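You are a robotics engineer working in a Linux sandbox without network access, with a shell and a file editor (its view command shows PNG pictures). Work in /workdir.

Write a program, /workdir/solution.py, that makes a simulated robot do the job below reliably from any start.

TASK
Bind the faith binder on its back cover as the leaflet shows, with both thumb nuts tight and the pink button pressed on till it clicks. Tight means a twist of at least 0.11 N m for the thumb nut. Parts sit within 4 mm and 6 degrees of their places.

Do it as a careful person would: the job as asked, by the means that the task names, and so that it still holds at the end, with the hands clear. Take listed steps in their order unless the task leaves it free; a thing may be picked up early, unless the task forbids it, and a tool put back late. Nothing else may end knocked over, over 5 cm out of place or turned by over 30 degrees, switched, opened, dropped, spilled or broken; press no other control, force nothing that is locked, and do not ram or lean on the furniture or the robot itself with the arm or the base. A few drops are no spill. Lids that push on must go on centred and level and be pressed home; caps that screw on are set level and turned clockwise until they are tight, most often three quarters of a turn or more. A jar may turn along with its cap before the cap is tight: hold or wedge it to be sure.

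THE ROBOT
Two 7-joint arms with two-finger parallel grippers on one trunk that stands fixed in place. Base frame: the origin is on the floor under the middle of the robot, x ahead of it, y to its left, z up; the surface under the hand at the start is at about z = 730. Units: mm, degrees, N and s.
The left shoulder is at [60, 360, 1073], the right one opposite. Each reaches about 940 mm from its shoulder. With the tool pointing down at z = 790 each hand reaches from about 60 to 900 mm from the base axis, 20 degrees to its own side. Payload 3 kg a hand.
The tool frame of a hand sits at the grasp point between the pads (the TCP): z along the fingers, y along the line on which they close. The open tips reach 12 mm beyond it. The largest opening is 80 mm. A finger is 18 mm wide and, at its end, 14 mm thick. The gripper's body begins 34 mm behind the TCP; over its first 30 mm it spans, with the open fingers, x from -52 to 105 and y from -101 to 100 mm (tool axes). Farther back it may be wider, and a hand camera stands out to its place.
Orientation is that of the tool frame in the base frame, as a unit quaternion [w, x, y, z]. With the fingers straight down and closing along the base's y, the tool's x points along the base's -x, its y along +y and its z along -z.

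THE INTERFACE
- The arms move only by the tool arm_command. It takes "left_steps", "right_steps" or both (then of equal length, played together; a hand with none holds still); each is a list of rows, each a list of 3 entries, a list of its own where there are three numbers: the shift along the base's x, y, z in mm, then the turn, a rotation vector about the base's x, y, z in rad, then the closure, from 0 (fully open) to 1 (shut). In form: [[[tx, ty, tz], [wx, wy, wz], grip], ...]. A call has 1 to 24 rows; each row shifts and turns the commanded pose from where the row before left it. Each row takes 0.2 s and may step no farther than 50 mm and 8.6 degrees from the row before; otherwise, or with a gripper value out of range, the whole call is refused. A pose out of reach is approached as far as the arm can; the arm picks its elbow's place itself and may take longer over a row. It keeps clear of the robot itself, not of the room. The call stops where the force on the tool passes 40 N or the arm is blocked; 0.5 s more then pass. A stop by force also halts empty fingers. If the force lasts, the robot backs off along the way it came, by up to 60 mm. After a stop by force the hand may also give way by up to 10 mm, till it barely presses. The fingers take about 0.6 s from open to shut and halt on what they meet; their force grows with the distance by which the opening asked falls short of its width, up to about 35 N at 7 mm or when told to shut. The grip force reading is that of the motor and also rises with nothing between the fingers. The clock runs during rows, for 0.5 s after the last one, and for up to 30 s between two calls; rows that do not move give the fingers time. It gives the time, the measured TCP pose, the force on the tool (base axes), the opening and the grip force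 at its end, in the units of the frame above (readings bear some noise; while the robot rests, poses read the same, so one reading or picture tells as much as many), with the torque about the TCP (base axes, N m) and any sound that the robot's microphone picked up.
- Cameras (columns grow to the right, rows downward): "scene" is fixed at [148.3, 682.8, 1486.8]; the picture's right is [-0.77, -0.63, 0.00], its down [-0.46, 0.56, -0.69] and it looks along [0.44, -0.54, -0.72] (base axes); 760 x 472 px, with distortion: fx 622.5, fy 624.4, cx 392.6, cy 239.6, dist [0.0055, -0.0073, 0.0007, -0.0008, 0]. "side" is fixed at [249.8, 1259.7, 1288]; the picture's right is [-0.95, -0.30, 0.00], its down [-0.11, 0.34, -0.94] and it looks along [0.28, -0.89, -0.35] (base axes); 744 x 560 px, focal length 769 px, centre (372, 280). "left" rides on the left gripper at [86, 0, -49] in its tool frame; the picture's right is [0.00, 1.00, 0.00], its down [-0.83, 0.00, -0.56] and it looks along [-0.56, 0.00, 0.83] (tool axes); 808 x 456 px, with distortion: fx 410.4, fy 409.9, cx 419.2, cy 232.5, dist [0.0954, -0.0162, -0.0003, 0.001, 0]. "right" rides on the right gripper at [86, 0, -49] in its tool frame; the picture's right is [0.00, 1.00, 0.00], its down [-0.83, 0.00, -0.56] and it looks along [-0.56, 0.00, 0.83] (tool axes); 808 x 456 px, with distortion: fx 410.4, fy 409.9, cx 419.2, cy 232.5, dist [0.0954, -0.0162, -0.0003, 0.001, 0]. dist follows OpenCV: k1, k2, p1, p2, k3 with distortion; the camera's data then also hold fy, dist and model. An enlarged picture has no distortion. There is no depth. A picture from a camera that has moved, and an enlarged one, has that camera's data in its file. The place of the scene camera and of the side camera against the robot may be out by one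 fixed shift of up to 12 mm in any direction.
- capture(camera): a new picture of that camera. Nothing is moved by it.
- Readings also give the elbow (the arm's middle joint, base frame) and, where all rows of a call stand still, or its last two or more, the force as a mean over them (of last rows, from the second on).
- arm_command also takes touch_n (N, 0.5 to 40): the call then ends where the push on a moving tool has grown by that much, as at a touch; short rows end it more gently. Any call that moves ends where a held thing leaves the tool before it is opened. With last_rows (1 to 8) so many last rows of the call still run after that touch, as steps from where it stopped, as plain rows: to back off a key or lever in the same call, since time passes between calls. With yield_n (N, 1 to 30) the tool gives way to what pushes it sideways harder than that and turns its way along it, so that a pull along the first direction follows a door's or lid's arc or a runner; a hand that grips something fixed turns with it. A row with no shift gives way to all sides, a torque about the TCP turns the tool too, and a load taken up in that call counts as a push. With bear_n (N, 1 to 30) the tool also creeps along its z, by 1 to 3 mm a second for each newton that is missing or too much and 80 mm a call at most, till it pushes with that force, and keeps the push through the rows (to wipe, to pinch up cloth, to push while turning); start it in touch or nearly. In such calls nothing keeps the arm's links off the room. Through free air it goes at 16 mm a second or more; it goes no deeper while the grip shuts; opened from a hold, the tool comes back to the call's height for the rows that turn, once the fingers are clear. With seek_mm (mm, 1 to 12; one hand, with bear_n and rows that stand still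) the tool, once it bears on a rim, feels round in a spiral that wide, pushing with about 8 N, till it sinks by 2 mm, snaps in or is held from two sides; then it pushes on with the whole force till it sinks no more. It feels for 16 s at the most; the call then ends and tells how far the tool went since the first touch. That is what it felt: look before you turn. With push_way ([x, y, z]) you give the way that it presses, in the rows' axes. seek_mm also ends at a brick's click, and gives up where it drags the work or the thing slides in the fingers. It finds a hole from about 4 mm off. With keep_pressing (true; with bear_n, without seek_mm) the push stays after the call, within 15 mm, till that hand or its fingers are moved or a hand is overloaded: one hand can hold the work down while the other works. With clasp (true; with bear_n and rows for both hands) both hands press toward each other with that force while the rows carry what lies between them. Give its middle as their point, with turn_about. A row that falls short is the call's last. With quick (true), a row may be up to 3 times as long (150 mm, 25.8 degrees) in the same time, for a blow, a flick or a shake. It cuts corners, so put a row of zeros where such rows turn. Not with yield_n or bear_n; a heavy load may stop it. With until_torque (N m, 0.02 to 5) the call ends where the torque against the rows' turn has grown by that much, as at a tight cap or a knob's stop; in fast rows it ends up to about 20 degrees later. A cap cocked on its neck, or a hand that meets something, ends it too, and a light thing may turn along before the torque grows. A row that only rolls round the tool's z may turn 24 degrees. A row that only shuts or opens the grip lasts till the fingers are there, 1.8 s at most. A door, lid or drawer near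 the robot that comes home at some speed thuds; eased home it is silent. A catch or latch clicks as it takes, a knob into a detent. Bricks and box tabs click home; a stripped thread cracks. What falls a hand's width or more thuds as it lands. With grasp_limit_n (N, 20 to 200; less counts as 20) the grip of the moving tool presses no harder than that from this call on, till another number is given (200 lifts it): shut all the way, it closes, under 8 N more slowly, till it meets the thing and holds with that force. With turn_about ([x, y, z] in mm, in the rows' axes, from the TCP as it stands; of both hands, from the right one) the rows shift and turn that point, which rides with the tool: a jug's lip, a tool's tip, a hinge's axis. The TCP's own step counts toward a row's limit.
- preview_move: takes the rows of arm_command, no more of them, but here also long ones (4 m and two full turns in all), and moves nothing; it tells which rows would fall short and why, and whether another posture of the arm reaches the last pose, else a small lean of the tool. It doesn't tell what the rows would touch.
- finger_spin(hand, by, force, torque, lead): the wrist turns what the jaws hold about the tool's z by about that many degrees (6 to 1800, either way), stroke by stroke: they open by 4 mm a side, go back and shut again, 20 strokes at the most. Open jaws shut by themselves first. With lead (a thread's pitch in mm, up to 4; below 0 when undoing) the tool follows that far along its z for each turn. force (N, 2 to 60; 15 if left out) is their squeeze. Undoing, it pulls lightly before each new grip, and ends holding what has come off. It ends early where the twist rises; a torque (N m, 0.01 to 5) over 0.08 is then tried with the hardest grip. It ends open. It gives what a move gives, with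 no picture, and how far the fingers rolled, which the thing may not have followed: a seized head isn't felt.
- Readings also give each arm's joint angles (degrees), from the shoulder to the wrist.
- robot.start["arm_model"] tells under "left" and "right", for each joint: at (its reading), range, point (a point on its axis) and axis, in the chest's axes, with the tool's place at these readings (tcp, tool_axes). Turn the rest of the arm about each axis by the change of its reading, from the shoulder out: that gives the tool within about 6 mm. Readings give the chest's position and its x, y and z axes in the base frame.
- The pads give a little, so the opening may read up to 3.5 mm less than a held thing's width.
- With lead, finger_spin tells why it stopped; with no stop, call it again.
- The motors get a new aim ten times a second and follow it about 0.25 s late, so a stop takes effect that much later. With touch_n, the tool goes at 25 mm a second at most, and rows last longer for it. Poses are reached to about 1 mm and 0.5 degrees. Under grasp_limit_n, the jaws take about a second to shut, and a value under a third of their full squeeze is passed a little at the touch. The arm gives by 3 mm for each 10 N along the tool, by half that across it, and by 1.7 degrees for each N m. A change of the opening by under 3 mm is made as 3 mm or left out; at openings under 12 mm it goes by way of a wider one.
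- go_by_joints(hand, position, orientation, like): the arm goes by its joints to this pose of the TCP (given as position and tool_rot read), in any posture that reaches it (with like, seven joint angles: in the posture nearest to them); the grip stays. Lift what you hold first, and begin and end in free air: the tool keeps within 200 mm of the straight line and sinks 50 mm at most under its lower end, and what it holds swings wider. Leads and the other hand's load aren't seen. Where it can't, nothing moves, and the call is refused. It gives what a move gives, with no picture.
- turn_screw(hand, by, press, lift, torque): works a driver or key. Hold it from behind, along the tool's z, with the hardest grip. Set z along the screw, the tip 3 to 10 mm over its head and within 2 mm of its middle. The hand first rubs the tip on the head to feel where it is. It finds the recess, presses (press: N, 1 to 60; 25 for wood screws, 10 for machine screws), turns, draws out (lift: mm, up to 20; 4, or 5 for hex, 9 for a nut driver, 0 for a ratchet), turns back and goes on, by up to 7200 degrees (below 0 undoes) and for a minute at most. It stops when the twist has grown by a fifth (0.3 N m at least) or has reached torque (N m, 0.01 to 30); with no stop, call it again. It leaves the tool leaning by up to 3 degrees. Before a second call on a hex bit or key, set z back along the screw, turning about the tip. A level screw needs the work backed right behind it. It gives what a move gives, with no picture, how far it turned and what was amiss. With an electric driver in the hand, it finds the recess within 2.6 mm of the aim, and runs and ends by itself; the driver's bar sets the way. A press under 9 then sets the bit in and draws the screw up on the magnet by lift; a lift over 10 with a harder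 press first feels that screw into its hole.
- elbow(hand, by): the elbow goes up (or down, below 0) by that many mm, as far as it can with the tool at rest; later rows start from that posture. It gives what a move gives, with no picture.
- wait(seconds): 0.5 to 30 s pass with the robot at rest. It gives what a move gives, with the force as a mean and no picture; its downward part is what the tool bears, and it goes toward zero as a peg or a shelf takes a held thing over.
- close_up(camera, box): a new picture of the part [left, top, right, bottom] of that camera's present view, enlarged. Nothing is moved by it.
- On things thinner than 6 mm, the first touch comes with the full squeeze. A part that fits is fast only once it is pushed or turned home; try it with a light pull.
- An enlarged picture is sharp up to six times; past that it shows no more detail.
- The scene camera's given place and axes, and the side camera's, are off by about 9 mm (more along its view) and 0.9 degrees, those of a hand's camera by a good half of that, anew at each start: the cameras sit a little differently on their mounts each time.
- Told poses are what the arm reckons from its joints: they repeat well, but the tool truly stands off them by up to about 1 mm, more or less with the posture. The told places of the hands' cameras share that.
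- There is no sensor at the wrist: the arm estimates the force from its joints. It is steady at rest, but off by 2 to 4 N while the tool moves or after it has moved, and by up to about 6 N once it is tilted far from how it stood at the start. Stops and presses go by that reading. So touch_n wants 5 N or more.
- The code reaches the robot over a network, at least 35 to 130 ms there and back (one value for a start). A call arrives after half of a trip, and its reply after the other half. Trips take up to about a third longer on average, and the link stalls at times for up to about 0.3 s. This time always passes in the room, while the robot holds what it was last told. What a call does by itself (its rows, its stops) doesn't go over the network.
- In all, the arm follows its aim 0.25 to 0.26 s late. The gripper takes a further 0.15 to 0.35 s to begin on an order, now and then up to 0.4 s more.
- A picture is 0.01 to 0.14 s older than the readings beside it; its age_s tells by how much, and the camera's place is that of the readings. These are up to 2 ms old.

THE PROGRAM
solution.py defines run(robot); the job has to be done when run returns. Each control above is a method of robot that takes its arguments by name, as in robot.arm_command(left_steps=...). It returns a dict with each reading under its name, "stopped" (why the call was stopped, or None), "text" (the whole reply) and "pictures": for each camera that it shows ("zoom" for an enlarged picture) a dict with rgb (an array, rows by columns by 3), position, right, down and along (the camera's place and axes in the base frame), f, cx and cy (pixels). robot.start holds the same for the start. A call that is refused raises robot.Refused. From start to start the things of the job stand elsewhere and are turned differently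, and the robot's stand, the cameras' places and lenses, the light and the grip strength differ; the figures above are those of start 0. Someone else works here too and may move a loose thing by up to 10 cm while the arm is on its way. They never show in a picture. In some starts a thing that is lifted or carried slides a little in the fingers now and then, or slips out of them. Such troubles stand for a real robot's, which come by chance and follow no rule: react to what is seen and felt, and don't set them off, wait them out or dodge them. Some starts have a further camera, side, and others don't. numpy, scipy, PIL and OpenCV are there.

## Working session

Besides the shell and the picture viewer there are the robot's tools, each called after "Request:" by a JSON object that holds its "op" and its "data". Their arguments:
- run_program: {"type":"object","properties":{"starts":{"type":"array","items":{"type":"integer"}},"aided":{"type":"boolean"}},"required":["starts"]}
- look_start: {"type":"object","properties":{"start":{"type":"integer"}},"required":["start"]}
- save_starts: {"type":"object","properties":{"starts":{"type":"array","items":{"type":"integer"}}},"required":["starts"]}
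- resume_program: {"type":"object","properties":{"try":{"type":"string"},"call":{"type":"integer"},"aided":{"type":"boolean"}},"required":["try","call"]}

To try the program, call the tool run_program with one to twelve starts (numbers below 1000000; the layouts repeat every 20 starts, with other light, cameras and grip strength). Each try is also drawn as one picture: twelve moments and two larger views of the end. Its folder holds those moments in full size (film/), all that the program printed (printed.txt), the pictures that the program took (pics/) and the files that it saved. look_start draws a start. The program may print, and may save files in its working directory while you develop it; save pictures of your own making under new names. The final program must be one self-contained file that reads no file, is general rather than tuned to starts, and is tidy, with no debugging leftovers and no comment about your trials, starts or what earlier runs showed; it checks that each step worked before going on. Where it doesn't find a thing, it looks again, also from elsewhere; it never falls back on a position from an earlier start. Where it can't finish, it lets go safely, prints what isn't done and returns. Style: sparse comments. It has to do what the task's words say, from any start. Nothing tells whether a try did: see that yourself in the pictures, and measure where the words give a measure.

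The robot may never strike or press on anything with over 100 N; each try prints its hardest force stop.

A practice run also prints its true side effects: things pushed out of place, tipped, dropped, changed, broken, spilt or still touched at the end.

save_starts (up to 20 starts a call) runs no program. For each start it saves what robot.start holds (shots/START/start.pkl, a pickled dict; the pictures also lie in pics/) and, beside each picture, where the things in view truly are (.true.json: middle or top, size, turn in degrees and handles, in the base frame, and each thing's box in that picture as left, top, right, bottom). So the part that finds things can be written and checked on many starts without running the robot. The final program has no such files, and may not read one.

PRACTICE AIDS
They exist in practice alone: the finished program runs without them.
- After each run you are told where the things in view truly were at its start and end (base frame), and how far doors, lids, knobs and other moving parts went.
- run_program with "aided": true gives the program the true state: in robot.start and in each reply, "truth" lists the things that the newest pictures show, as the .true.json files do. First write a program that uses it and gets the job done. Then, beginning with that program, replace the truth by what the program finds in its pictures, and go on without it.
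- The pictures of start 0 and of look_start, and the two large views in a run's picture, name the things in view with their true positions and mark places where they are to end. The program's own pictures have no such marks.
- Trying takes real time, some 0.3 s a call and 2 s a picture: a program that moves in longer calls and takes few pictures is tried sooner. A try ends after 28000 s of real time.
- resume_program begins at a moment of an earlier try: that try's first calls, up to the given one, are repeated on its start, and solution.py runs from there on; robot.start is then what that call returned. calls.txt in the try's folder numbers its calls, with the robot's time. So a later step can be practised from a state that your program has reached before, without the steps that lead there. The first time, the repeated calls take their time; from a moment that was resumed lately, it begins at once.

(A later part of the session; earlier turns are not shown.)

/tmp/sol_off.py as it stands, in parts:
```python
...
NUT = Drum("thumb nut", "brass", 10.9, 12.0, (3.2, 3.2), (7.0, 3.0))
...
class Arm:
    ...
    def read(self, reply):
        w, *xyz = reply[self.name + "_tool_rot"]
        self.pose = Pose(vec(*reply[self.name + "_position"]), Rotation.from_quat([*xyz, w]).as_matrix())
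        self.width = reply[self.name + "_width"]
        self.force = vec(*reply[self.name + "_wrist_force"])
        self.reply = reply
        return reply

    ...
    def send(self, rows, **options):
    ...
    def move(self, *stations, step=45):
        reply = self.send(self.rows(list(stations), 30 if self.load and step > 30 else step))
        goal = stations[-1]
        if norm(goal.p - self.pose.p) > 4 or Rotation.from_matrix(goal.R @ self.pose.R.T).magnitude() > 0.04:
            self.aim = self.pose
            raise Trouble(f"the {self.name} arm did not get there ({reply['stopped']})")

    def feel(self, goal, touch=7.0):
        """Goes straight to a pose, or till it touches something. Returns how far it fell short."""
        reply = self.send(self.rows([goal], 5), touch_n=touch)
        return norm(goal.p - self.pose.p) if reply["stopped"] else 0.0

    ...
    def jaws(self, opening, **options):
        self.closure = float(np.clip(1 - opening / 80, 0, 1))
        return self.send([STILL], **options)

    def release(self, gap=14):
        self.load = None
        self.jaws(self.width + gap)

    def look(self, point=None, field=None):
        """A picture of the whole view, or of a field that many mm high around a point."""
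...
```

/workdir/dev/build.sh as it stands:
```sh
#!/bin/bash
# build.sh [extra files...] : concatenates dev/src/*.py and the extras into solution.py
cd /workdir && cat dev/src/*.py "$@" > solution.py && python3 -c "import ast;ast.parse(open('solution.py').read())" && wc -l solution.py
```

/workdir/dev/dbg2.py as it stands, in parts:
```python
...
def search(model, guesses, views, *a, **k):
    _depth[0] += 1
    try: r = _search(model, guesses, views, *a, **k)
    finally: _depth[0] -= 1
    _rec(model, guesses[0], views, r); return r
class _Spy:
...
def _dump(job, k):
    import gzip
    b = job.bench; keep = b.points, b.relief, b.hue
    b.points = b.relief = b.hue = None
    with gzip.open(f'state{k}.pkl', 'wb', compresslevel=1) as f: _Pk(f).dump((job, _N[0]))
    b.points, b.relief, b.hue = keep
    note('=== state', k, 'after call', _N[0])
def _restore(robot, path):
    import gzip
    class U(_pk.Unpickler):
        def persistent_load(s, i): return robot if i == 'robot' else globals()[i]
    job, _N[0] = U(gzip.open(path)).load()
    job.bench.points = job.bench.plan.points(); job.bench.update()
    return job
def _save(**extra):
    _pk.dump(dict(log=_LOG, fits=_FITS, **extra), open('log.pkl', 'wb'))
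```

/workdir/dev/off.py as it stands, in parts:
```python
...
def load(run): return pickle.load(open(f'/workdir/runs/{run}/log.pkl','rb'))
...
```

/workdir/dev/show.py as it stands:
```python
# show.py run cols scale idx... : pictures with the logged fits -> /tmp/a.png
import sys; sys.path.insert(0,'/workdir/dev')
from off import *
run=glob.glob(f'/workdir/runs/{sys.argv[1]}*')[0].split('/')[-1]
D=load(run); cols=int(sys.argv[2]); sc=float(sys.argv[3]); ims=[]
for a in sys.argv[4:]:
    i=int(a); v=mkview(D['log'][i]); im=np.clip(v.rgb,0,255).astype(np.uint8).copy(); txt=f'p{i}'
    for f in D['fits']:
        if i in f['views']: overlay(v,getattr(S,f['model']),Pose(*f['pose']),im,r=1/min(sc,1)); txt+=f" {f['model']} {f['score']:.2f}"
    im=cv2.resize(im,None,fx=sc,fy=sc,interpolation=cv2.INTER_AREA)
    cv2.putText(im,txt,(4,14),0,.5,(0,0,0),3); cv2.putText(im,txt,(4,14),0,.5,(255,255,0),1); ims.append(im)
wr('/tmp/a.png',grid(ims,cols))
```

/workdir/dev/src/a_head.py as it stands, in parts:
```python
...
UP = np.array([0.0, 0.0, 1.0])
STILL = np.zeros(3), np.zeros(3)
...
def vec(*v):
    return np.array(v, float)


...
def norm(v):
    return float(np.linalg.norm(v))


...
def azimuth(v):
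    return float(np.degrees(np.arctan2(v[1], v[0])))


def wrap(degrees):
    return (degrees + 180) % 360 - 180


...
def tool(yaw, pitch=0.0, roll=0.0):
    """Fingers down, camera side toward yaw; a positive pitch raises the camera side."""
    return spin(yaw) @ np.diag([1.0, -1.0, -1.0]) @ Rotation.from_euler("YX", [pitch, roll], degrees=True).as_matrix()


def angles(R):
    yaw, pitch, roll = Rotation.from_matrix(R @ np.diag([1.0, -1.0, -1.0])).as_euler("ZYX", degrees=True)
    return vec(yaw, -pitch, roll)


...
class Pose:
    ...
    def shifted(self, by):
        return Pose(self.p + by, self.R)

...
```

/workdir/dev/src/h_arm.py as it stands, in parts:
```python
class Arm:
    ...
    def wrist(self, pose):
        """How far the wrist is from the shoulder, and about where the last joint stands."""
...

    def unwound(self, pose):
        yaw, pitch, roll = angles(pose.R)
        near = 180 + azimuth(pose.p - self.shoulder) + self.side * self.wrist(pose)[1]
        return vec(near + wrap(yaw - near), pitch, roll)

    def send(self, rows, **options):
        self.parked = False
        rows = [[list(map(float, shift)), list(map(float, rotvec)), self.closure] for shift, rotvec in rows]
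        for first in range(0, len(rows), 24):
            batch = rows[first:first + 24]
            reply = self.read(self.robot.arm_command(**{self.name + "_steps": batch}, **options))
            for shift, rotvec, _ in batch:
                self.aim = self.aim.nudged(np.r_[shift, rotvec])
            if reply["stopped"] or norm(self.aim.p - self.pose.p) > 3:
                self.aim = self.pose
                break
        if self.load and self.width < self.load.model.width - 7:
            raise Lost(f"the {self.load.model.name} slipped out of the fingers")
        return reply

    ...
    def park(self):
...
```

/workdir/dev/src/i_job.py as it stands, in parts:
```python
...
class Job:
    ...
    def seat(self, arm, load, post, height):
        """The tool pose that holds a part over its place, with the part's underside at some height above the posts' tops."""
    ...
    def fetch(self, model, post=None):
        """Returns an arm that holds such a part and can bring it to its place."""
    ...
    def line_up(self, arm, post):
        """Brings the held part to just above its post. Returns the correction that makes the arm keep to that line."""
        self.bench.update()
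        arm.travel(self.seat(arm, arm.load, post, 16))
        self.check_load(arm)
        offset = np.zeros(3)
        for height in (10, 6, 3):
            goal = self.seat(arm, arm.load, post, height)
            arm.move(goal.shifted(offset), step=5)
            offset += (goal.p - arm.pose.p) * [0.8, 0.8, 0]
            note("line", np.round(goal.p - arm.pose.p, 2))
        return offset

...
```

```bash
cd /workdir && cut -c1-200 runs/012_start9/notes.txt; python3 dev/show.py 012 2 .8 3 4 6 7
```

```text
[328|p0] inspect thumb nut [425.6  12.6 735.5] 1 0.72
[331|p1] hover left thumb nut [ 0.5 -0.3 -0.4] 0.69 [165.  -0.   0.]
[335|p2] at grip [-0.48  0.22  0.71] 0.8 [0.03 0.4  8.99] 0.0
[339|p3] in hand [0.18 0.13 9.01] [ 0.15 -0.27  0.02] [-1.4  0.5 -0. ] 0.84 20.7
[340|p3] line [ 0.6   0.02 -0.89]
[341|p3] line [ 0.7   0.12 -1.09]
[342|p3] line [-0.3  -0.28 -0.89]
[343|p3]    < arm_command {'stopped': "stopped in row 5 (left hand): the force on the tool changed by as much as was asked; the commanded pose now lies on the row's line, as far along as the tool got"
[349|p5]    < finger_spin {'fingers rolled': 720.0, 'strokes': 6}
[351|p6]    < finger_spin {'fingers rolled': 720.0, 'strokes': 6}
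```

View /tmp/a.png

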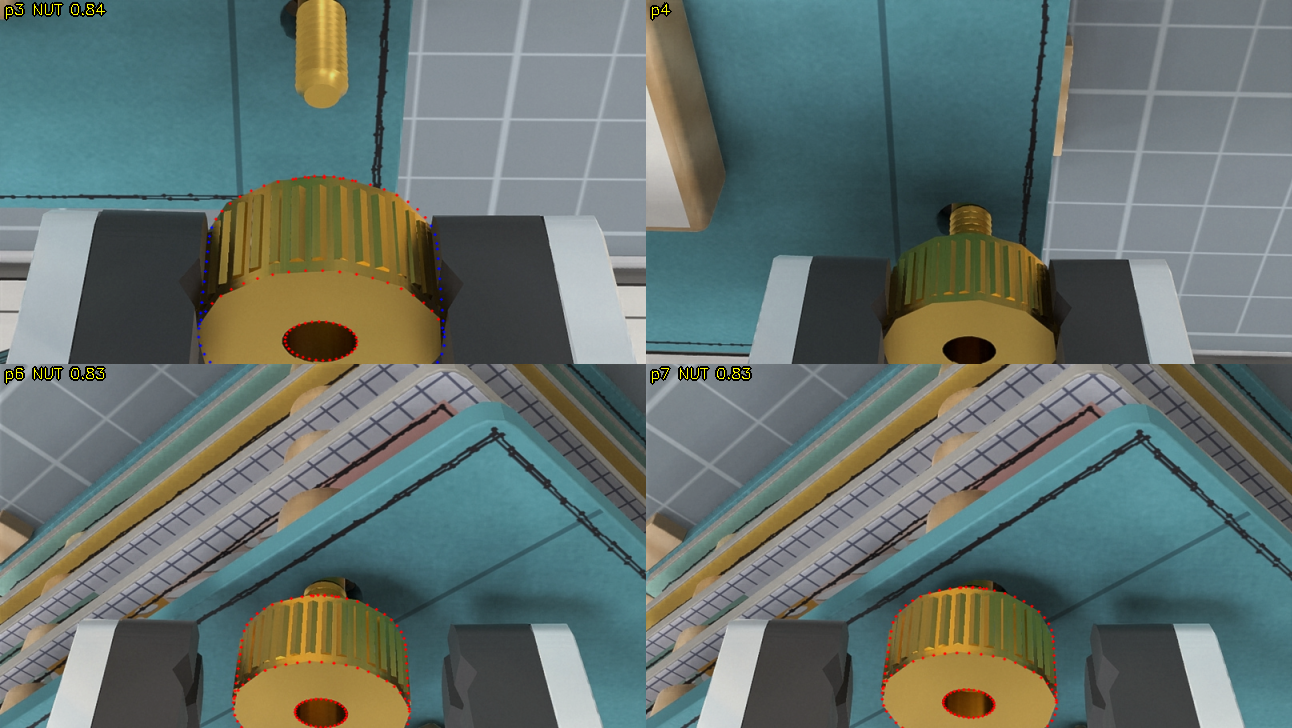

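```bash
cd /workdir; cat > dev/p4.py <<'EOF'


def _say(a, tag):
    r = a.reply
    print(tag, np.round(a.pose.p, 1), np.round(angles(a.pose.R), 1), 'w', a.width, 'F', a.force, 'T', r[a.name + '_wrist_torque'], (r['stopped'] or '')[:150], [l for l in r['text'].split('\n') if not l.startswith(('left', 'right', 'chest', 'clock', 'stopped'))])
def run(robot):
    robot = _Spy(robot)
    job = _restore(robot, '/workdir/runs/011_start9/state13.pkl')
    try:
        for post in (0, 1):
            arm = job.fetch(NUT, post)
            offset = job.line_up(arm, post)
            short = arm.feel(job.seat(arm, arm.load, post, -13).shifted(offset)); _say(arm, f'feel {short:.1f}')
            load, arm.load = arm.load, None
            for k in range(4):
                arm.read(robot.finger_spin(hand=arm.name, by=1800, force=20, torque=0.2, lead=1.0)); _say(arm, 'spin')
                arm.aim = arm.pose; arm.closure = 1 - arm.width / 80
                v = arm.look(arm.pose([0, 0, 12]), 50)
                pose, sc = search(NUT, [Pose(arm.pose(load.pose.p), np.eye(3))], [v], 6, reaches=(1, .5, .3)); print(pose.p, sc)
                arm.move(Pose(pose.p + UP * 8.5, tool(180)), step=10)
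                if pose.p[2] < 804.8 and k > 1: break
            arm.send([(np.zeros(3), -UP * np.radians(0))]); arm.jaws(0); _say(arm, 'shut')
            for k in range(3):
                arm.send([(np.zeros(3), -UP * np.radians(2))] * 2 + [STILL] * 2); _say(arm, 'twist')
            arm.release(); arm.move(arm.aim.shifted(UP * 40))
        _dump(job, 15)
    finally:
        _save()
EOF
dev/build.sh dev/dbg2.py dev/p4.py
```

```text
1415 solution.py
```

Request:
{"op": "resume_program", "data": {"try": "011_start9", "call": 326}}

```text
start 9: the program crashed; ended at 577 s after 21 calls; force stops 0; side effects: none; picture: runs/013_start9/film.png
truly, at the start (base frame, mm): green album page middle [777.0, -311.0, 744.0], turned -170.0 degrees; wooden spacer middle [482.0, 10.0, 735.0], turned -119.0 degrees; wooden spacer middle [483.0, -216.0, 735.0], turned -159.0 degrees; yellow album page middle [727.0, 200.0, 744.0], turned -90.0 degrees; wooden spacer middle [506.0, -25.0, 743.0], turned 86.0 degrees; wooden spacer middle [414.0, -48.0, 735.0], turned 163.0 degrees; rainbow album page middle [693.0, 368.0, 744.0], turned -59.0 degrees; wooden spacer middle [481.0, -361.0, 735.0], turned -170.0 degrees; wooden spacer middle [576.0, -77.0, 743.0], turned 52.0 degrees; striped album page middle [727.0, -136.0, 744.0], turned -90.0 degrees; wooden spacer middle [534.0, -280.0, 743.0], turned 104.0 degrees; wooden spacer middle [536.0, -380.0, 735.0], turned 107.0 degrees; front cover middle [519.0, 299.0, 745.0], turned 2.0 degrees; thumb nut middle [426.0, 13.0, 736.0], turned 126.0 degrees; thumb nut middle [524.0, 39.0, 744.0], turned 44.0 degrees; pink cover button middle [597.0, -354.0, 743.0], turned -73.0 degrees
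truly, at the end (base frame, mm): green album page middle [635.0, 32.0, 748.0], turned -90.0 degrees; yellow album page middle [635.0, 32.0, 761.0], turned -90.0 degrees; rainbow album page middle [635.0, 33.0, 774.0], turned -90.0 degrees; wooden spacer middle [674.0, 78.0, 789.0], turned -178.0 degrees; wooden spacer middle [674.0, 78.0, 750.0], turned 22.0 degrees; striped album page middle [634.0, 33.0, 787.0], turned -90.0 degrees; wooden spacer middle [594.0, 78.0, 789.0], turned -180.0 degrees; front cover middle [635.0, 30.0, 801.0], turned -90.0 degrees; thumb nut middle [674.0, 78.0, 808.0], turned 97.0 degrees; thumb nut middle [524.0, 39.0, 744.0], turned 44.0 degrees; pink cover button middle [597.0, -354.0, 743.0], turned -73.0 degrees; back cover middle [634.0, 30.0, 774.0], turned -90.0 degrees; grey project board middle [655.0, 30.0, 736.0], turned -90.0 degrees; binder leaflet middle [927.0, 30.0, 863.0], turned -90.0 degrees; red ribbon reel middle [550.0, -470.0, 739.0], turned -90.0 degrees; blue ribbon reel middle [645.0, -465.0, 739.0], turned -90.0 degrees
feel 7.3 [672.2  78.9 819.9] [179.9  -0.1  -0.1] w 20.7 F [ 3.1 -0.3 -1. ] T [0.09, 0.29, 0.05] stopped in row 5 (left hand): the force on the tool changed by as much as was asked; the commanded pose now lies on the row's line, as far along as th []
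spin [674.2  77.9 816.9] [-60.3   0.2  -0.1] w 32.9 F [ 0.1  1.1 -0.7] T [-0.07, 0.14, -0.03]  ['fingers rolled: 1140.0', 'strokes: 7']
[675.63  77.03 808.4 ] 0.8252471749876072
Traceback (most recent call last):
  File "solution.py", line 1407, in run
    arm.move(Pose(pose.p + UP * 8.5, tool(180)), step=10)
    ~~~~~~~~^^^^^^^^^^^^^^^^^^^^^^^^^^^^^^^^^^^^^^^^^^^^^
  File "solution.py", line 869, in move
    raise Trouble(f"the {self.name} arm did not get there ({reply['stopped']})")
<run_path>.Trouble: the left arm did not get there (None)
```

```bash
cd /workdir && cut -c1-200 runs/013_start9/notes.txt; tail -5 runs/013_start9/calls.txt;  grep " line \|on post" runs/011_start9/notes.txt | cut -d' ' -f2- | cut -c1-34 | paste - - - - | head -14; python3 - <<'EOF'
import pickle
s=pickle.load(open('/workdir/shots/9/start.pkl','rb'))
print(s['arm_model']['left']['range'], s['arm_model']['right']['range'])
EOF
```

```text
[328|p0] inspect thumb nut [425.6  12.9 735.8] 1 0.7
[331|p1] hover left thumb nut [-0.2 -0.4 -0.5] 0.69 [165.  -0.   0.]
[335|p2] at grip [0.12 0.36 0.4 ] 0.83 [-1.35  0.38  9.25] 0.0
[339|p3] in hand [-1.4  -0.03  9.21] [-0.05 -0.41 -0.04] [-0.  -0.1  0. ] 0.85 20.7
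[340|p3] line [ 0.57  0.27 -0.8 ]
[341|p3] line [ 0.77  0.07 -1.2 ]
[342|p3] line [-0.43 -0.33 -1.2 ]
[343|p3]    < arm_command {'stopped': "stopped in row 5 (left hand): the force on the tool changed by as much as was asked; the commanded pose now lies on the row's line, as far along as the tool got"
[344|p3]    < finger_spin {'fingers rolled': 1140.0, 'strokes': 7}
343 508.7 s arm_command
344 573.7 s finger_spin
345 573.8 s close_up
346 576.4 s arm_command
347 577.2 s arm_command
line [-0.21  0.54 -0.7 ]	line [ 0.19  0.14 -0.4 ]	line [ 0.09  0.14 -0.4 ]	on posts 0.0 [ 0.5 -1.2 -0.4] 0.09
line [-0.38  0.18 -0.1 ]	line [-0.08  0.08  0.2 ]	line [0.92 0.38 0.6 ]	on post 0.0 [-1.4  1.  -0.1]
line [0.53 0.9  0.66]	line [-0.17 -0.7   0.26]	line [-0.47  0.4   0.16]	on post 0.0 [ 0.1  0.  -0.9]
line [-0.29 -0.68  0.01]	line [ 0.31  0.82 -0.59]	line [-0.29 -0.58 -0.29]	on posts 0.0 [ 0.8  1.2 -0.6] 0.92
line [ 0.22 -0.09 -0.76]	line [ 0.02  0.01 -0.36]	line [ 0.12 -0.19 -0.36]	on post 0.0 [0.6 2.4 0.3]
line [ 0.26 -0.94 -0.36]	line [ 0.06  0.06 -0.76]	line [ 0.16 -0.34 -0.76]	on post 0.0 [-0.7 -0.1  0.2]
line [ 0.89 -1.11 -0.54]	line [-0.61 -0.61 -1.04]	line [-0.11  0.69 -1.04]	on posts 0.0 [ 0.9  1.  -1.5] 3.02
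line [ 0.18  0.55 -0.29]	line [-0.52 -0.35 -0.39]	line [-0.32 -0.35 -0.29]	on post 0.0 [ 0.5  0.3 -1.5]
line [-0.12 -0.27 -0.61]	line [-0.22 -0.07 -1.01]	line [-0.22 -0.07 -0.51]	on post 0.0 [ 0.7  0.2 -0.7]
line [-0.26  0.29 -0.3 ]	line [-0.06 -0.51 -0.3 ]	line [-0.46  0.49 -0.  ]	on posts 0.0 [ 1.  -1.   2.9] 4.41
line [0.46 0.26 1.57]	line [-0.64 -0.14  1.37]	line [0.56 0.06 1.17]	on post 0.0 [ 0.3  0.  -0.3]
line [ 0.37 -0.4   1.44]	line [0.07 0.2  1.54]	line [-0.03  0.1   1.34]	on post 0.0 [ 0.3 -0.2 -0.1]
line [ 0.98 -0.54 -0.86]	line [ 0.28  0.16 -0.66]	line [ 0.08 -0.24 -0.96]	on posts 0.0 [0.2 0.9 0.7] 3.06636
[[-164.0, 164.0], [-99.0, 99.0], [-164.0, 164.0], [6.0, 174.0], [-164.0, 164.0], [-33.0, 179.0], [-209.0, 119.0]] [[-164.0, 164.0], [-99.0, 99.0], [-164.0, 164.0], [6.0, 174.0], [-164.0, 164.0], [-33.0, 179.0], [-209.0, 119.0]]
```

```bash
cd /workdir && python3 - <<'EOF'
p='/workdir/dev/src/h_arm.py'; s=open(p).read()
old=s[s.index("    def unwound(self, pose):"):s.index("    def send(self")]
new='''    def unwound(self, pose):
        """Yaw, pitch and roll of a pose, with the yaw counted on as the last joint turns."""
        yaw, pitch, roll = angles(pose.R)
        joint = self.wrist(pose)[1]
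        if Rotation.from_matrix(pose.R @ self.pose.R.T).magnitude() < 0.2:
            joint = self.reply[self.name + "_joint angles"][6]
        near = 180 + azimuth(pose.p - self.shoulder) + self.side * joint
        return vec(near + wrap(yaw - near), pitch, roll)

'''
s=s.replace(old,new); open(p,'w').write(s)
EOF
cat > dev/p5.py <<'EOF'


def run(robot):
    job = Job(robot); rng = np.random.default_rng(1)
    for a in job.arms[::-1]: a.park()
    for a in job.arms:
        res = {}
        for k in range(10):
            for gain in (0, 0.4, 0.8, 'once'):
                g = Pose(vec(640, 50, 860) + np.r_[rng.uniform(-40, 40, 2), 0], tool(180))
                a.move(Pose(g.p + np.r_[rng.uniform(-80, 80, 2), 16], tool(180 + rng.uniform(-30, 30))), g.shifted(UP * 16))
                off = np.zeros(3); e = [g.p - a.pose.p]
                for h in (10, 6, 3):
                    a.move(g.shifted(UP * h + off), step=5); e.append(g.p - a.pose.p)
                    off += (g.p - a.pose.p) * [1, 1, 0] * (gain if gain != 'once' else 0.6 * (h == 3))
                a.feel(g.shifted(off - UP)); e.append(g.p - a.pose.p)
                res.setdefault(gain, []).append(np.array(e)[:, :2])
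        for gain, e in res.items(): print(a.name, gain, np.sqrt(np.mean(np.sum(np.square(e), -1), 0)).round(2), np.linalg.norm(np.array(e)[:, -1], axis=1).max().round(2))
        a.park()
EOF
dev/build.sh dev/dbg2.py dev/p5.py
```

```text
1410 solution.py
```

Request:
{"op": "run_program", "data": {"starts": [9]}}

```text
start 9: the program crashed; ended at 334 s after 239 calls; force stops 0; side effects: none; picture: runs/014_start9/film.png
truly, at the start (base frame, mm): green album page middle [777.0, -311.0, 744.0], turned -170.0 degrees; wooden spacer middle [482.0, 10.0, 735.0], turned -119.0 degrees; wooden spacer middle [483.0, -216.0, 735.0], turned -159.0 degrees; yellow album page middle [727.0, 200.0, 744.0], turned -90.0 degrees; wooden spacer middle [506.0, -25.0, 743.0], turned 86.0 degrees; wooden spacer middle [414.0, -48.0, 735.0], turned 163.0 degrees; rainbow album page middle [693.0, 368.0, 744.0], turned -59.0 degrees; wooden spacer middle [481.0, -361.0, 735.0], turned -170.0 degrees; wooden spacer middle [576.0, -77.0, 743.0], turned 52.0 degrees; striped album page middle [727.0, -136.0, 744.0], turned -90.0 degrees; wooden spacer middle [534.0, -280.0, 743.0], turned 104.0 degrees; wooden spacer middle [536.0, -380.0, 735.0], turned 107.0 degrees; front cover middle [519.0, 299.0, 745.0], turned 2.0 degrees; thumb nut middle [426.0, 13.0, 736.0], turned 126.0 degrees; thumb nut middle [524.0, 39.0, 744.0], turned 44.0 degrees; pink cover button middle [597.0, -354.0, 743.0], turned -73.0 degrees
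truly, at the end (base frame, mm): green album page middle [777.0, -311.0, 744.0], turned -170.0 degrees; wooden spacer middle [482.0, 10.0, 735.0], turned -119.0 degrees; wooden spacer middle [483.0, -216.0, 735.0], turned -159.0 degrees; yellow album page middle [727.0, 200.0, 744.0], turned -90.0 degrees; wooden spacer middle [506.0, -25.0, 743.0], turned 86.0 degrees; wooden spacer middle [414.0, -48.0, 735.0], turned 163.0 degrees; rainbow album page middle [693.0, 368.0, 744.0], turned -59.0 degrees; wooden spacer middle [481.0, -361.0, 735.0], turned -170.0 degrees; wooden spacer middle [576.0, -77.0, 743.0], turned 52.0 degrees; striped album page middle [727.0, -136.0, 744.0], turned -90.0 degrees; wooden spacer middle [534.0, -280.0, 743.0], turned 104.0 degrees; wooden spacer middle [536.0, -380.0, 735.0], turned 107.0 degrees; front cover middle [519.0, 299.0, 745.0], turned 2.0 degrees; thumb nut middle [426.0, 13.0, 736.0], turned 126.0 degrees; thumb nut middle [524.0, 39.0, 744.0], turned 44.0 degrees; pink cover button middle [597.0, -354.0, 743.0], turned -73.0 degrees
left 0 [1.18 1.15 1.22 1.2  1.23] 2.05
left 0.4 [0.98 1.01 1.08 0.58 0.6 ] 1.1
left 0.8 [1.12 1.1  0.64 0.53 0.52] 0.89
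left once [1.04 1.14 1.22 1.21 0.82] 1.15
Traceback (most recent call last):
  File "solution.py", line 1402, in run
    a.move(Pose(g.p + np.r_[rng.uniform(-80, 80, 2), 16], tool(180 + rng.uniform(-30, 30))), g.shifted(UP * 16))
    ~~~~~~^^^^^^^^^^^^^^^^^^^^^^^^^^^^^^^^^^^^^^^^^^^^^^^^^^^^^^^^^^^^^^^^^^^^^^^^^^^^^^^^^^^^^^^^^^^^^^^^^^^^^^
  File "solution.py", line 873, in move
    raise Trouble(f"the {self.name} arm did not get there ({reply['stopped']})")
<run_path>.Trouble: the right arm did not get there (None)
```

```bash
cd /workdir; sed -i 's/\[0.8, 0.8, 0\]/[0.7, 0.7, 0]/' dev/src/i_job.py; python3 - <<'EOF'
p='/workdir/dev/p4.py'; s=open(p).read()
s=s.replace("arm.move(Pose(pose.p + UP * 8.5, tool(180)), step=10)","arm.move(Pose(pose.p + UP * 8.5, tool(180)), step=20)").replace("if pose.p[2] < 804.8 and k > 1: break","if arm.stop: break").replace("            v = arm.look","            arm.stop = arm.reply['stopped'] or arm.reply['fingers rolled'] < 700\n                v = arm.look".replace("            arm.stop","            arm.stop"))
open(p,'w').write(s)
EOF
sed -n 17,24p dev/p4.py; dev/build.sh dev/dbg2.py dev/p4.py
```

```text
                arm.aim = arm.pose; arm.closure = 1 - arm.width / 80
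                arm.stop = arm.reply['stopped'] or arm.reply['fingers rolled'] < 700
                v = arm.look(arm.pose([0, 0, 12]), 50)
                pose, sc = search(NUT, [Pose(arm.pose(load.pose.p), np.eye(3))], [v], 6, reaches=(1, .5, .3)); print(pose.p, sc)
                arm.move(Pose(pose.p + UP * 8.5, tool(180)), step=20)
                if arm.stop: break
            arm.send([(np.zeros(3), -UP * np.radians(0))]); arm.jaws(0); _say(arm, 'shut')
            for k in range(3):
1420 solution.py
```

Request:
{"op": "resume_program", "data": {"try": "011_start9", "call": 326}}

```text
start 9: the program crashed; ended at 685 s after 41 calls; force stops 0; side effects: none; picture: runs/015_start9/film.png
truly, at the start (base frame, mm): green album page middle [777.0, -311.0, 744.0], turned -170.0 degrees; wooden spacer middle [482.0, 10.0, 735.0], turned -119.0 degrees; wooden spacer middle [483.0, -216.0, 735.0], turned -159.0 degrees; yellow album page middle [727.0, 200.0, 744.0], turned -90.0 degrees; wooden spacer middle [506.0, -25.0, 743.0], turned 86.0 degrees; wooden spacer middle [414.0, -48.0, 735.0], turned 163.0 degrees; rainbow album page middle [693.0, 368.0, 744.0], turned -59.0 degrees; wooden spacer middle [481.0, -361.0, 735.0], turned -170.0 degrees; wooden spacer middle [576.0, -77.0, 743.0], turned 52.0 degrees; striped album page middle [727.0, -136.0, 744.0], turned -90.0 degrees; wooden spacer middle [534.0, -280.0, 743.0], turned 104.0 degrees; wooden spacer middle [536.0, -380.0, 735.0], turned 107.0 degrees; front cover middle [519.0, 299.0, 745.0], turned 2.0 degrees; thumb nut middle [426.0, 13.0, 736.0], turned 126.0 degrees; thumb nut middle [524.0, 39.0, 744.0], turned 44.0 degrees; pink cover button middle [597.0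, -354.0, 743.0], turned -73.0 degrees
truly, at the end (base frame, mm): green album page middle [635.0, 33.0, 748.0], turned -90.0 degrees; wooden spacer middle [674.0, 78.0, 763.0], turned -120.0 degrees; wooden spacer middle [675.0, 79.0, 776.0], turned -161.0 degrees; yellow album page middle [635.0, 33.0, 761.0], turned -90.0 degrees; wooden spacer middle [594.0, 78.0, 750.0], turned 59.0 degrees; wooden spacer middle [594.0, 79.0, 763.0], turned -152.0 degrees; rainbow album page middle [635.0, 33.0, 774.0], turned -91.0 degrees; wooden spacer middle [675.0, 79.0, 789.0], turned -179.0 degrees; wooden spacer middle [674.0, 78.0, 750.0], turned 24.0 degrees; striped album page middle [635.0, 34.0, 787.0], turned -90.0 degrees; wooden spacer middle [595.0, 79.0, 776.0], turned 89.0 degrees; wooden spacer middle [595.0, 79.0, 789.0], turned -180.0 degrees; front cover middle [636.0, 31.0, 801.0], turned -90.0 degrees; thumb nut middle [675.0, 79.0, 805.0], turned 143.0 degrees; thumb nut middle [524.0, 39.0, 744.0], turned 44.0 degrees; pink cover button middle [597.0, -354.0, 743.0], turned -73.0 degrees
feel 7.3 [673.2  78.1 820.1] [-179.8    0.2    0.3] w 20.7 F [ 1.1  0.9 -0.1] T [-0.06, 0.17, -0.08] stopped in row 5 (left hand): the force on the tool changed by as much as was asked; the commanded pose now lies on the row's line, as far along as th []
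spin [674.7  78.9 817.7] [-60.3   0.6  -1.2] w 32.9 F [ 0.5 -0.3 -2.1] T [0.01, 0.01, -0.05]  ['fingers rolled: 1140.0', 'strokes: 7']
[675.74  77.99 808.39] 0.8280788119599247
spin [674.6  77.9 816.1] [74.3  0.4  0.4] w 34.0 F [ 1.9  0.3 -2.4] T [0.04, 0.04, -0.13] the twist at the wrist rose to the torque asked for ['fingers rolled: 1054.0', 'strokes: 8']
[675.03  79.19 805.6 ] 0.786192160138971
shut [674.7  79.3 814.3] [179.9   0.2   0. ] w 20.7 F [ 1.3 -0.4 -0.6] T [-0.01, 0.25, -0.23]  []
twist [674.5  79.  814.2] [176.3   0.1   0.1] w 20.4 F [ 0.6 -1.5 -1.4] T [-0.03, 0.17, -0.1]  []
twist [674.4  79.  814.2] [172.2   0.1   0. ] w 20.0 F [ 1.8  1.5 -2. ] T [-0.27, 0.23, -0.21]  []
twist [674.5  79.  814.2] [168.2   0.1   0. ] w 20.0 F [-0.7  0.  -1.6] T [-0.2, 0.2, -0.07]  []
Traceback (most recent call last):
  File "solution.py", line 1402, in run
    arm = job.fetch(NUT, post)
  File "solution.py", line 1258, in fetch
    self.ferry(thing, post)
    ~~~~~~~~~~^^^^^^^^^^^^^
  File "solution.py", line 1194, in ferry
    self.pick(arm, thing, grip)
    ~~~~~~~~~^^^^^^^^^^^^^^^^^^
  File "solution.py", line 1230, in pick
    raise Lost(f"the {model.name} is no longer there")
<run_path>.Lost: the thumb nut is no longer there
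```

```bash
cd /workdir; ls dev dev/src; wc -l dev/src/*.py; cat dev/build.sh
```

```text
dev:
bak
base0.py
build.sh
c_arm_old.py
collect.py
dbg.py
dbg2.py
kin.py
mont.py
off.py
p1.py
p2.py
p3.py
p4.py
p5.py
probe0.py
show.py
src
tr.py

dev/src:
a_head.py
b_view.py
d_calib.py
e_fit.py
f_parts.py
g_bench.py
h_arm.py
i_job.py
   96 dev/src/a_head.py
   38 dev/src/b_view.py
   86 dev/src/d_calib.py
  291 dev/src/e_fit.py
   47 dev/src/f_parts.py
  227 dev/src/g_bench.py
  153 dev/src/h_arm.py
  393 dev/src/i_job.py
 1331 total
#!/bin/bash
# build.sh [extra files...] : concatenates dev/src/*.py and the extras into solution.py
cd /workdir && cat dev/src/*.py "$@" > solution.py && python3 -c "import ast;ast.parse(open('solution.py').read())" && wc -l solution.py
```

```bash
cd /workdir; cat dev/src/a_head.py dev/src/b_view.py dev/src/f_parts.py
```

```text
"""Binds the faith binder: pages and spacers onto the two posts, then cover, thumb nuts and button."""
from copy import copy
from dataclasses import dataclass
from functools import partial
from itertools import islice

import cv2
import numpy as np
from scipy import ndimage, optimize
from scipy.spatial.transform import Rotation

TABLE, MAT = 730.0, 738.0
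TIP = 12.0
UP = np.array([0.0, 0.0, 1.0])
STILL = np.zeros(3), np.zeros(3)


class Trouble(Exception):
    """A step did not work; it can be tried again after a new look."""


class Lost(Trouble):
    """A thing is not where it was thought to be."""


def vec(*v):
    return np.array(v, float)


def unit(v):
    return v / np.linalg.norm(v, axis=-1, keepdims=True)


def norm(v):
    return float(np.linalg.norm(v))


def turn(rotvec):
    return Rotation.from_rotvec(rotvec).as_matrix()


def spin(degrees):
    return turn(UP * np.radians(degrees))


def tip(degrees):
    return turn(vec(0, np.radians(degrees), 0))


def azimuth(v):
    return float(np.degrees(np.arctan2(v[1], v[0])))


def wrap(degrees):
    return (degrees + 180) % 360 - 180


def lean(axis):
    return float(np.degrees(np.arccos(min(1.0, abs(axis[2])))))


def tool(yaw, pitch=0.0, roll=0.0):
    """Fingers down, camera side toward yaw; a positive pitch raises the camera side."""
    return spin(yaw) @ np.diag([1.0, -1.0, -1.0]) @ Rotation.from_euler("YX", [pitch, roll], degrees=True).as_matrix()


def angles(R):
    yaw, pitch, roll = Rotation.from_matrix(R @ np.diag([1.0, -1.0, -1.0])).as_euler("ZYX", degrees=True)
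    return vec(yaw, -pitch, roll)


@dataclass
class Pose:
    p: np.ndarray
    R: np.ndarray

    def __matmul__(self, other):
        return Pose(self.p + self.R @ other.p, self.R @ other.R)

    def __call__(self, points):
        return np.asarray(points, float) @ self.R.T + self.p

    def inverse(self):
        return Pose(-self.R.T @ self.p, self.R.T)

    def shifted(self, by):
        return Pose(self.p + by, self.R)

    def nudged(self, step):
        return Pose(self.p + step[:3], turn(step[3:]) @ self.R)


@dataclass(eq=False)
class Thing:
    model: object
    pose: Pose


class View:
    """A pinhole picture with its camera's pose."""

    def __init__(self, picture, fix, gain):
        axes = np.column_stack([picture[k] for k in ("right", "down", "along")])
        self.told = Pose(np.array(picture["position"], float), Rotation.from_matrix(axes).as_matrix())
        self.f, self.centre = picture["f"], vec(picture["cx"], picture["cy"])
        self.raw = np.asarray(picture["rgb"], np.uint8)
        self.size = vec(*self.raw.shape[1::-1])
        self.correct(fix, gain)

    def correct(self, fix, gain):
        self.camera, self.rgb = self.told @ fix, self.raw * gain.astype(np.float32)

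    def project(self, points):
        local = (np.asarray(points, float) - self.camera.p) @ self.camera.R
        return local[..., :2] / np.maximum(local[..., 2:], 1e-3) * self.f + self.centre

    def ray(self, pixels):
        flat = (np.asarray(pixels, float) - self.centre) / self.f
        return unit(np.concatenate([flat, np.ones_like(flat[..., :1])], -1)) @ self.camera.R.T

    def on_plane(self, pixels, z):
        ray = self.ray(pixels)
        return self.camera.p + ray * (z - self.camera.p[2]) / ray[..., 2:]

    def inside(self, pixels, margin=1):
        return np.all((pixels >= margin) & (pixels <= self.size - 1 - margin), -1)

    def sample(self, pixels, image=None):
        pixels = np.clip(pixels, -1e4, 1e4).astype(np.float32)
        return cv2.remap(self.rgb if image is None else image, pixels[..., 0], pixels[..., 1], cv2.INTER_LINEAR)

    def scale(self, point):
        """Pixels per mm at a point."""
        return self.f / max(1.0, (point - self.camera.p) @ self.camera.R[:, 2])


HOLE, POST_GAP, KNOB = 4.0, 80.0, 10.0
POST_TOP = MAT + 72

# Colours as log(red / green), log(blue / green) and log brightness, and the spread of their hue and brightness.
COLOURS = {
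    "mat": (-0.06, 0.04, 4.85, 0.045, 0.45), "table": (0.0, 0.0, 5.25, 0.06, 0.6),
    "white": (0.0, -0.01, 5.42, 0.06, 0.25), "black": (0.0, 0.0, 4.1, 0.15, 0.45),
    "teal": (-0.43, 0.06, 4.92, 0.12, 0.5), "mint": (-0.245, -0.07, 5.1, 0.08, 0.4),
    "yellow": (0.18, -0.68, 5.09, 0.2, 0.4), "arc": (0.13, -0.14, 5.17, 0.14, 0.4),
    "pink": (0.22, -0.04, 5.3, 0.08, 0.4), "red": (0.57, -0.04, 4.94, 0.2, 0.5),
    "orange": (0.1, -0.17, 5.32, 0.12, 0.4), "wood": (0.15, -0.23, 4.95, 0.12, 0.9),
    "brass": (0.17, -0.62, 4.9, 0.26, 1.2), "rose": (0.29, -0.03, 5.1, 0.12, 0.8),
}

SPACER = Drum("spacer", "wood", 8.0, 10.0, (3.5, 3.5), either_way=True)
NUT = Drum("thumb nut", "brass", 10.9, 12.0, (3.2, 3.2), (7.0, 3.0))
BUTTON = Drum("button", "rose", 12.0, 10.0, (9.4, 3.0))
POST, STUD = Pin(3.0, 1.2, 10.0), Pin(2.25, 0.8, 4.0)
STUD_TOP = vec(-12, 40, 7)

PAGE, COVER = (57, 74), (60, 78)
GREEN = Sheet("green page", PAGE, 3.0, 11.0, (("mint", 2, (-57, 57), (-74, 74)), ("black", 1, (-22, -8), (-6, 6))),
              ((-38, 8), (-17, 17)))
YELLOW = Sheet("yellow page", PAGE, 3.0, 11.0, (("yellow", 2, (-57, 57), (-74, 74)), ("white", 1, (-26, -4), (-11, 11))),
               ((-35, 5), (-18.5, 18.5)))
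RAINBOW = Sheet("rainbow page", PAGE, 3.0, 11.0, (("mint", 2, (-52, 52), (21, 69)), ("arc", 1, (-26, -4), (-6, 4)),
                                            ("white", 1, (12, 52), (-69, 16))), ((-37, 7), (-11, 11)))
STRIPED = Sheet("striped page", PAGE, 3.0, 11.0, (("pink", 2, (-52, 52), (-69, -44)), ("red", 1, (-25, -5), (-10, 4)),
                                            ("orange", 1, (12, 50), (-2, 27))), ((-36, 6), (-18.5, 20)))
FRONT = Sheet("front cover", COVER, 4.0, 12.0, (("teal", 2, (-60, 60), (-78, 78)), ("white", 1, (-32, 8), (-25, 1))),
              ((-39, 15), (-31, 7)))
BACK = Sheet("back cover", COVER, 4.0, 12.0, (("teal", 2, (-60, 60), (-78, 78)),) + tuple(
    ("wood", 0.25, xs, ys) for xs in ((-64, -44), (44, 64)) for ys in ((-85, -81), (81, 85))))
CUTTING_MAT = Sheet("mat", (400, 162), MAT - TABLE)
PAGES = GREEN, YELLOW, RAINBOW, STRIPED

# The gripper in its own frame: the body's underside, the camera's, and the wrist.
HAND = np.vstack([block((-52, 38), (-101, 101), (-34, -34), 10), block((38, 105), (-24, 24), (-34, -34), 10),
                  block((-55, 105), (-45, 45), (-100, -70), 30), block((-70, 70), (-70, 70), (-250, -130), 40)])
FINGER = np.vstack([block((-9, 9), (0, thickness), (z, z), 3) for z, thickness in ((TIP, 14), (0, 17), (-12, 21), (-24, 26))])


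def fingers(opening):
    finger = FINGER + [0, opening / 2, 0]
    return np.vstack([finger, finger * [1, -1, 1]])
```

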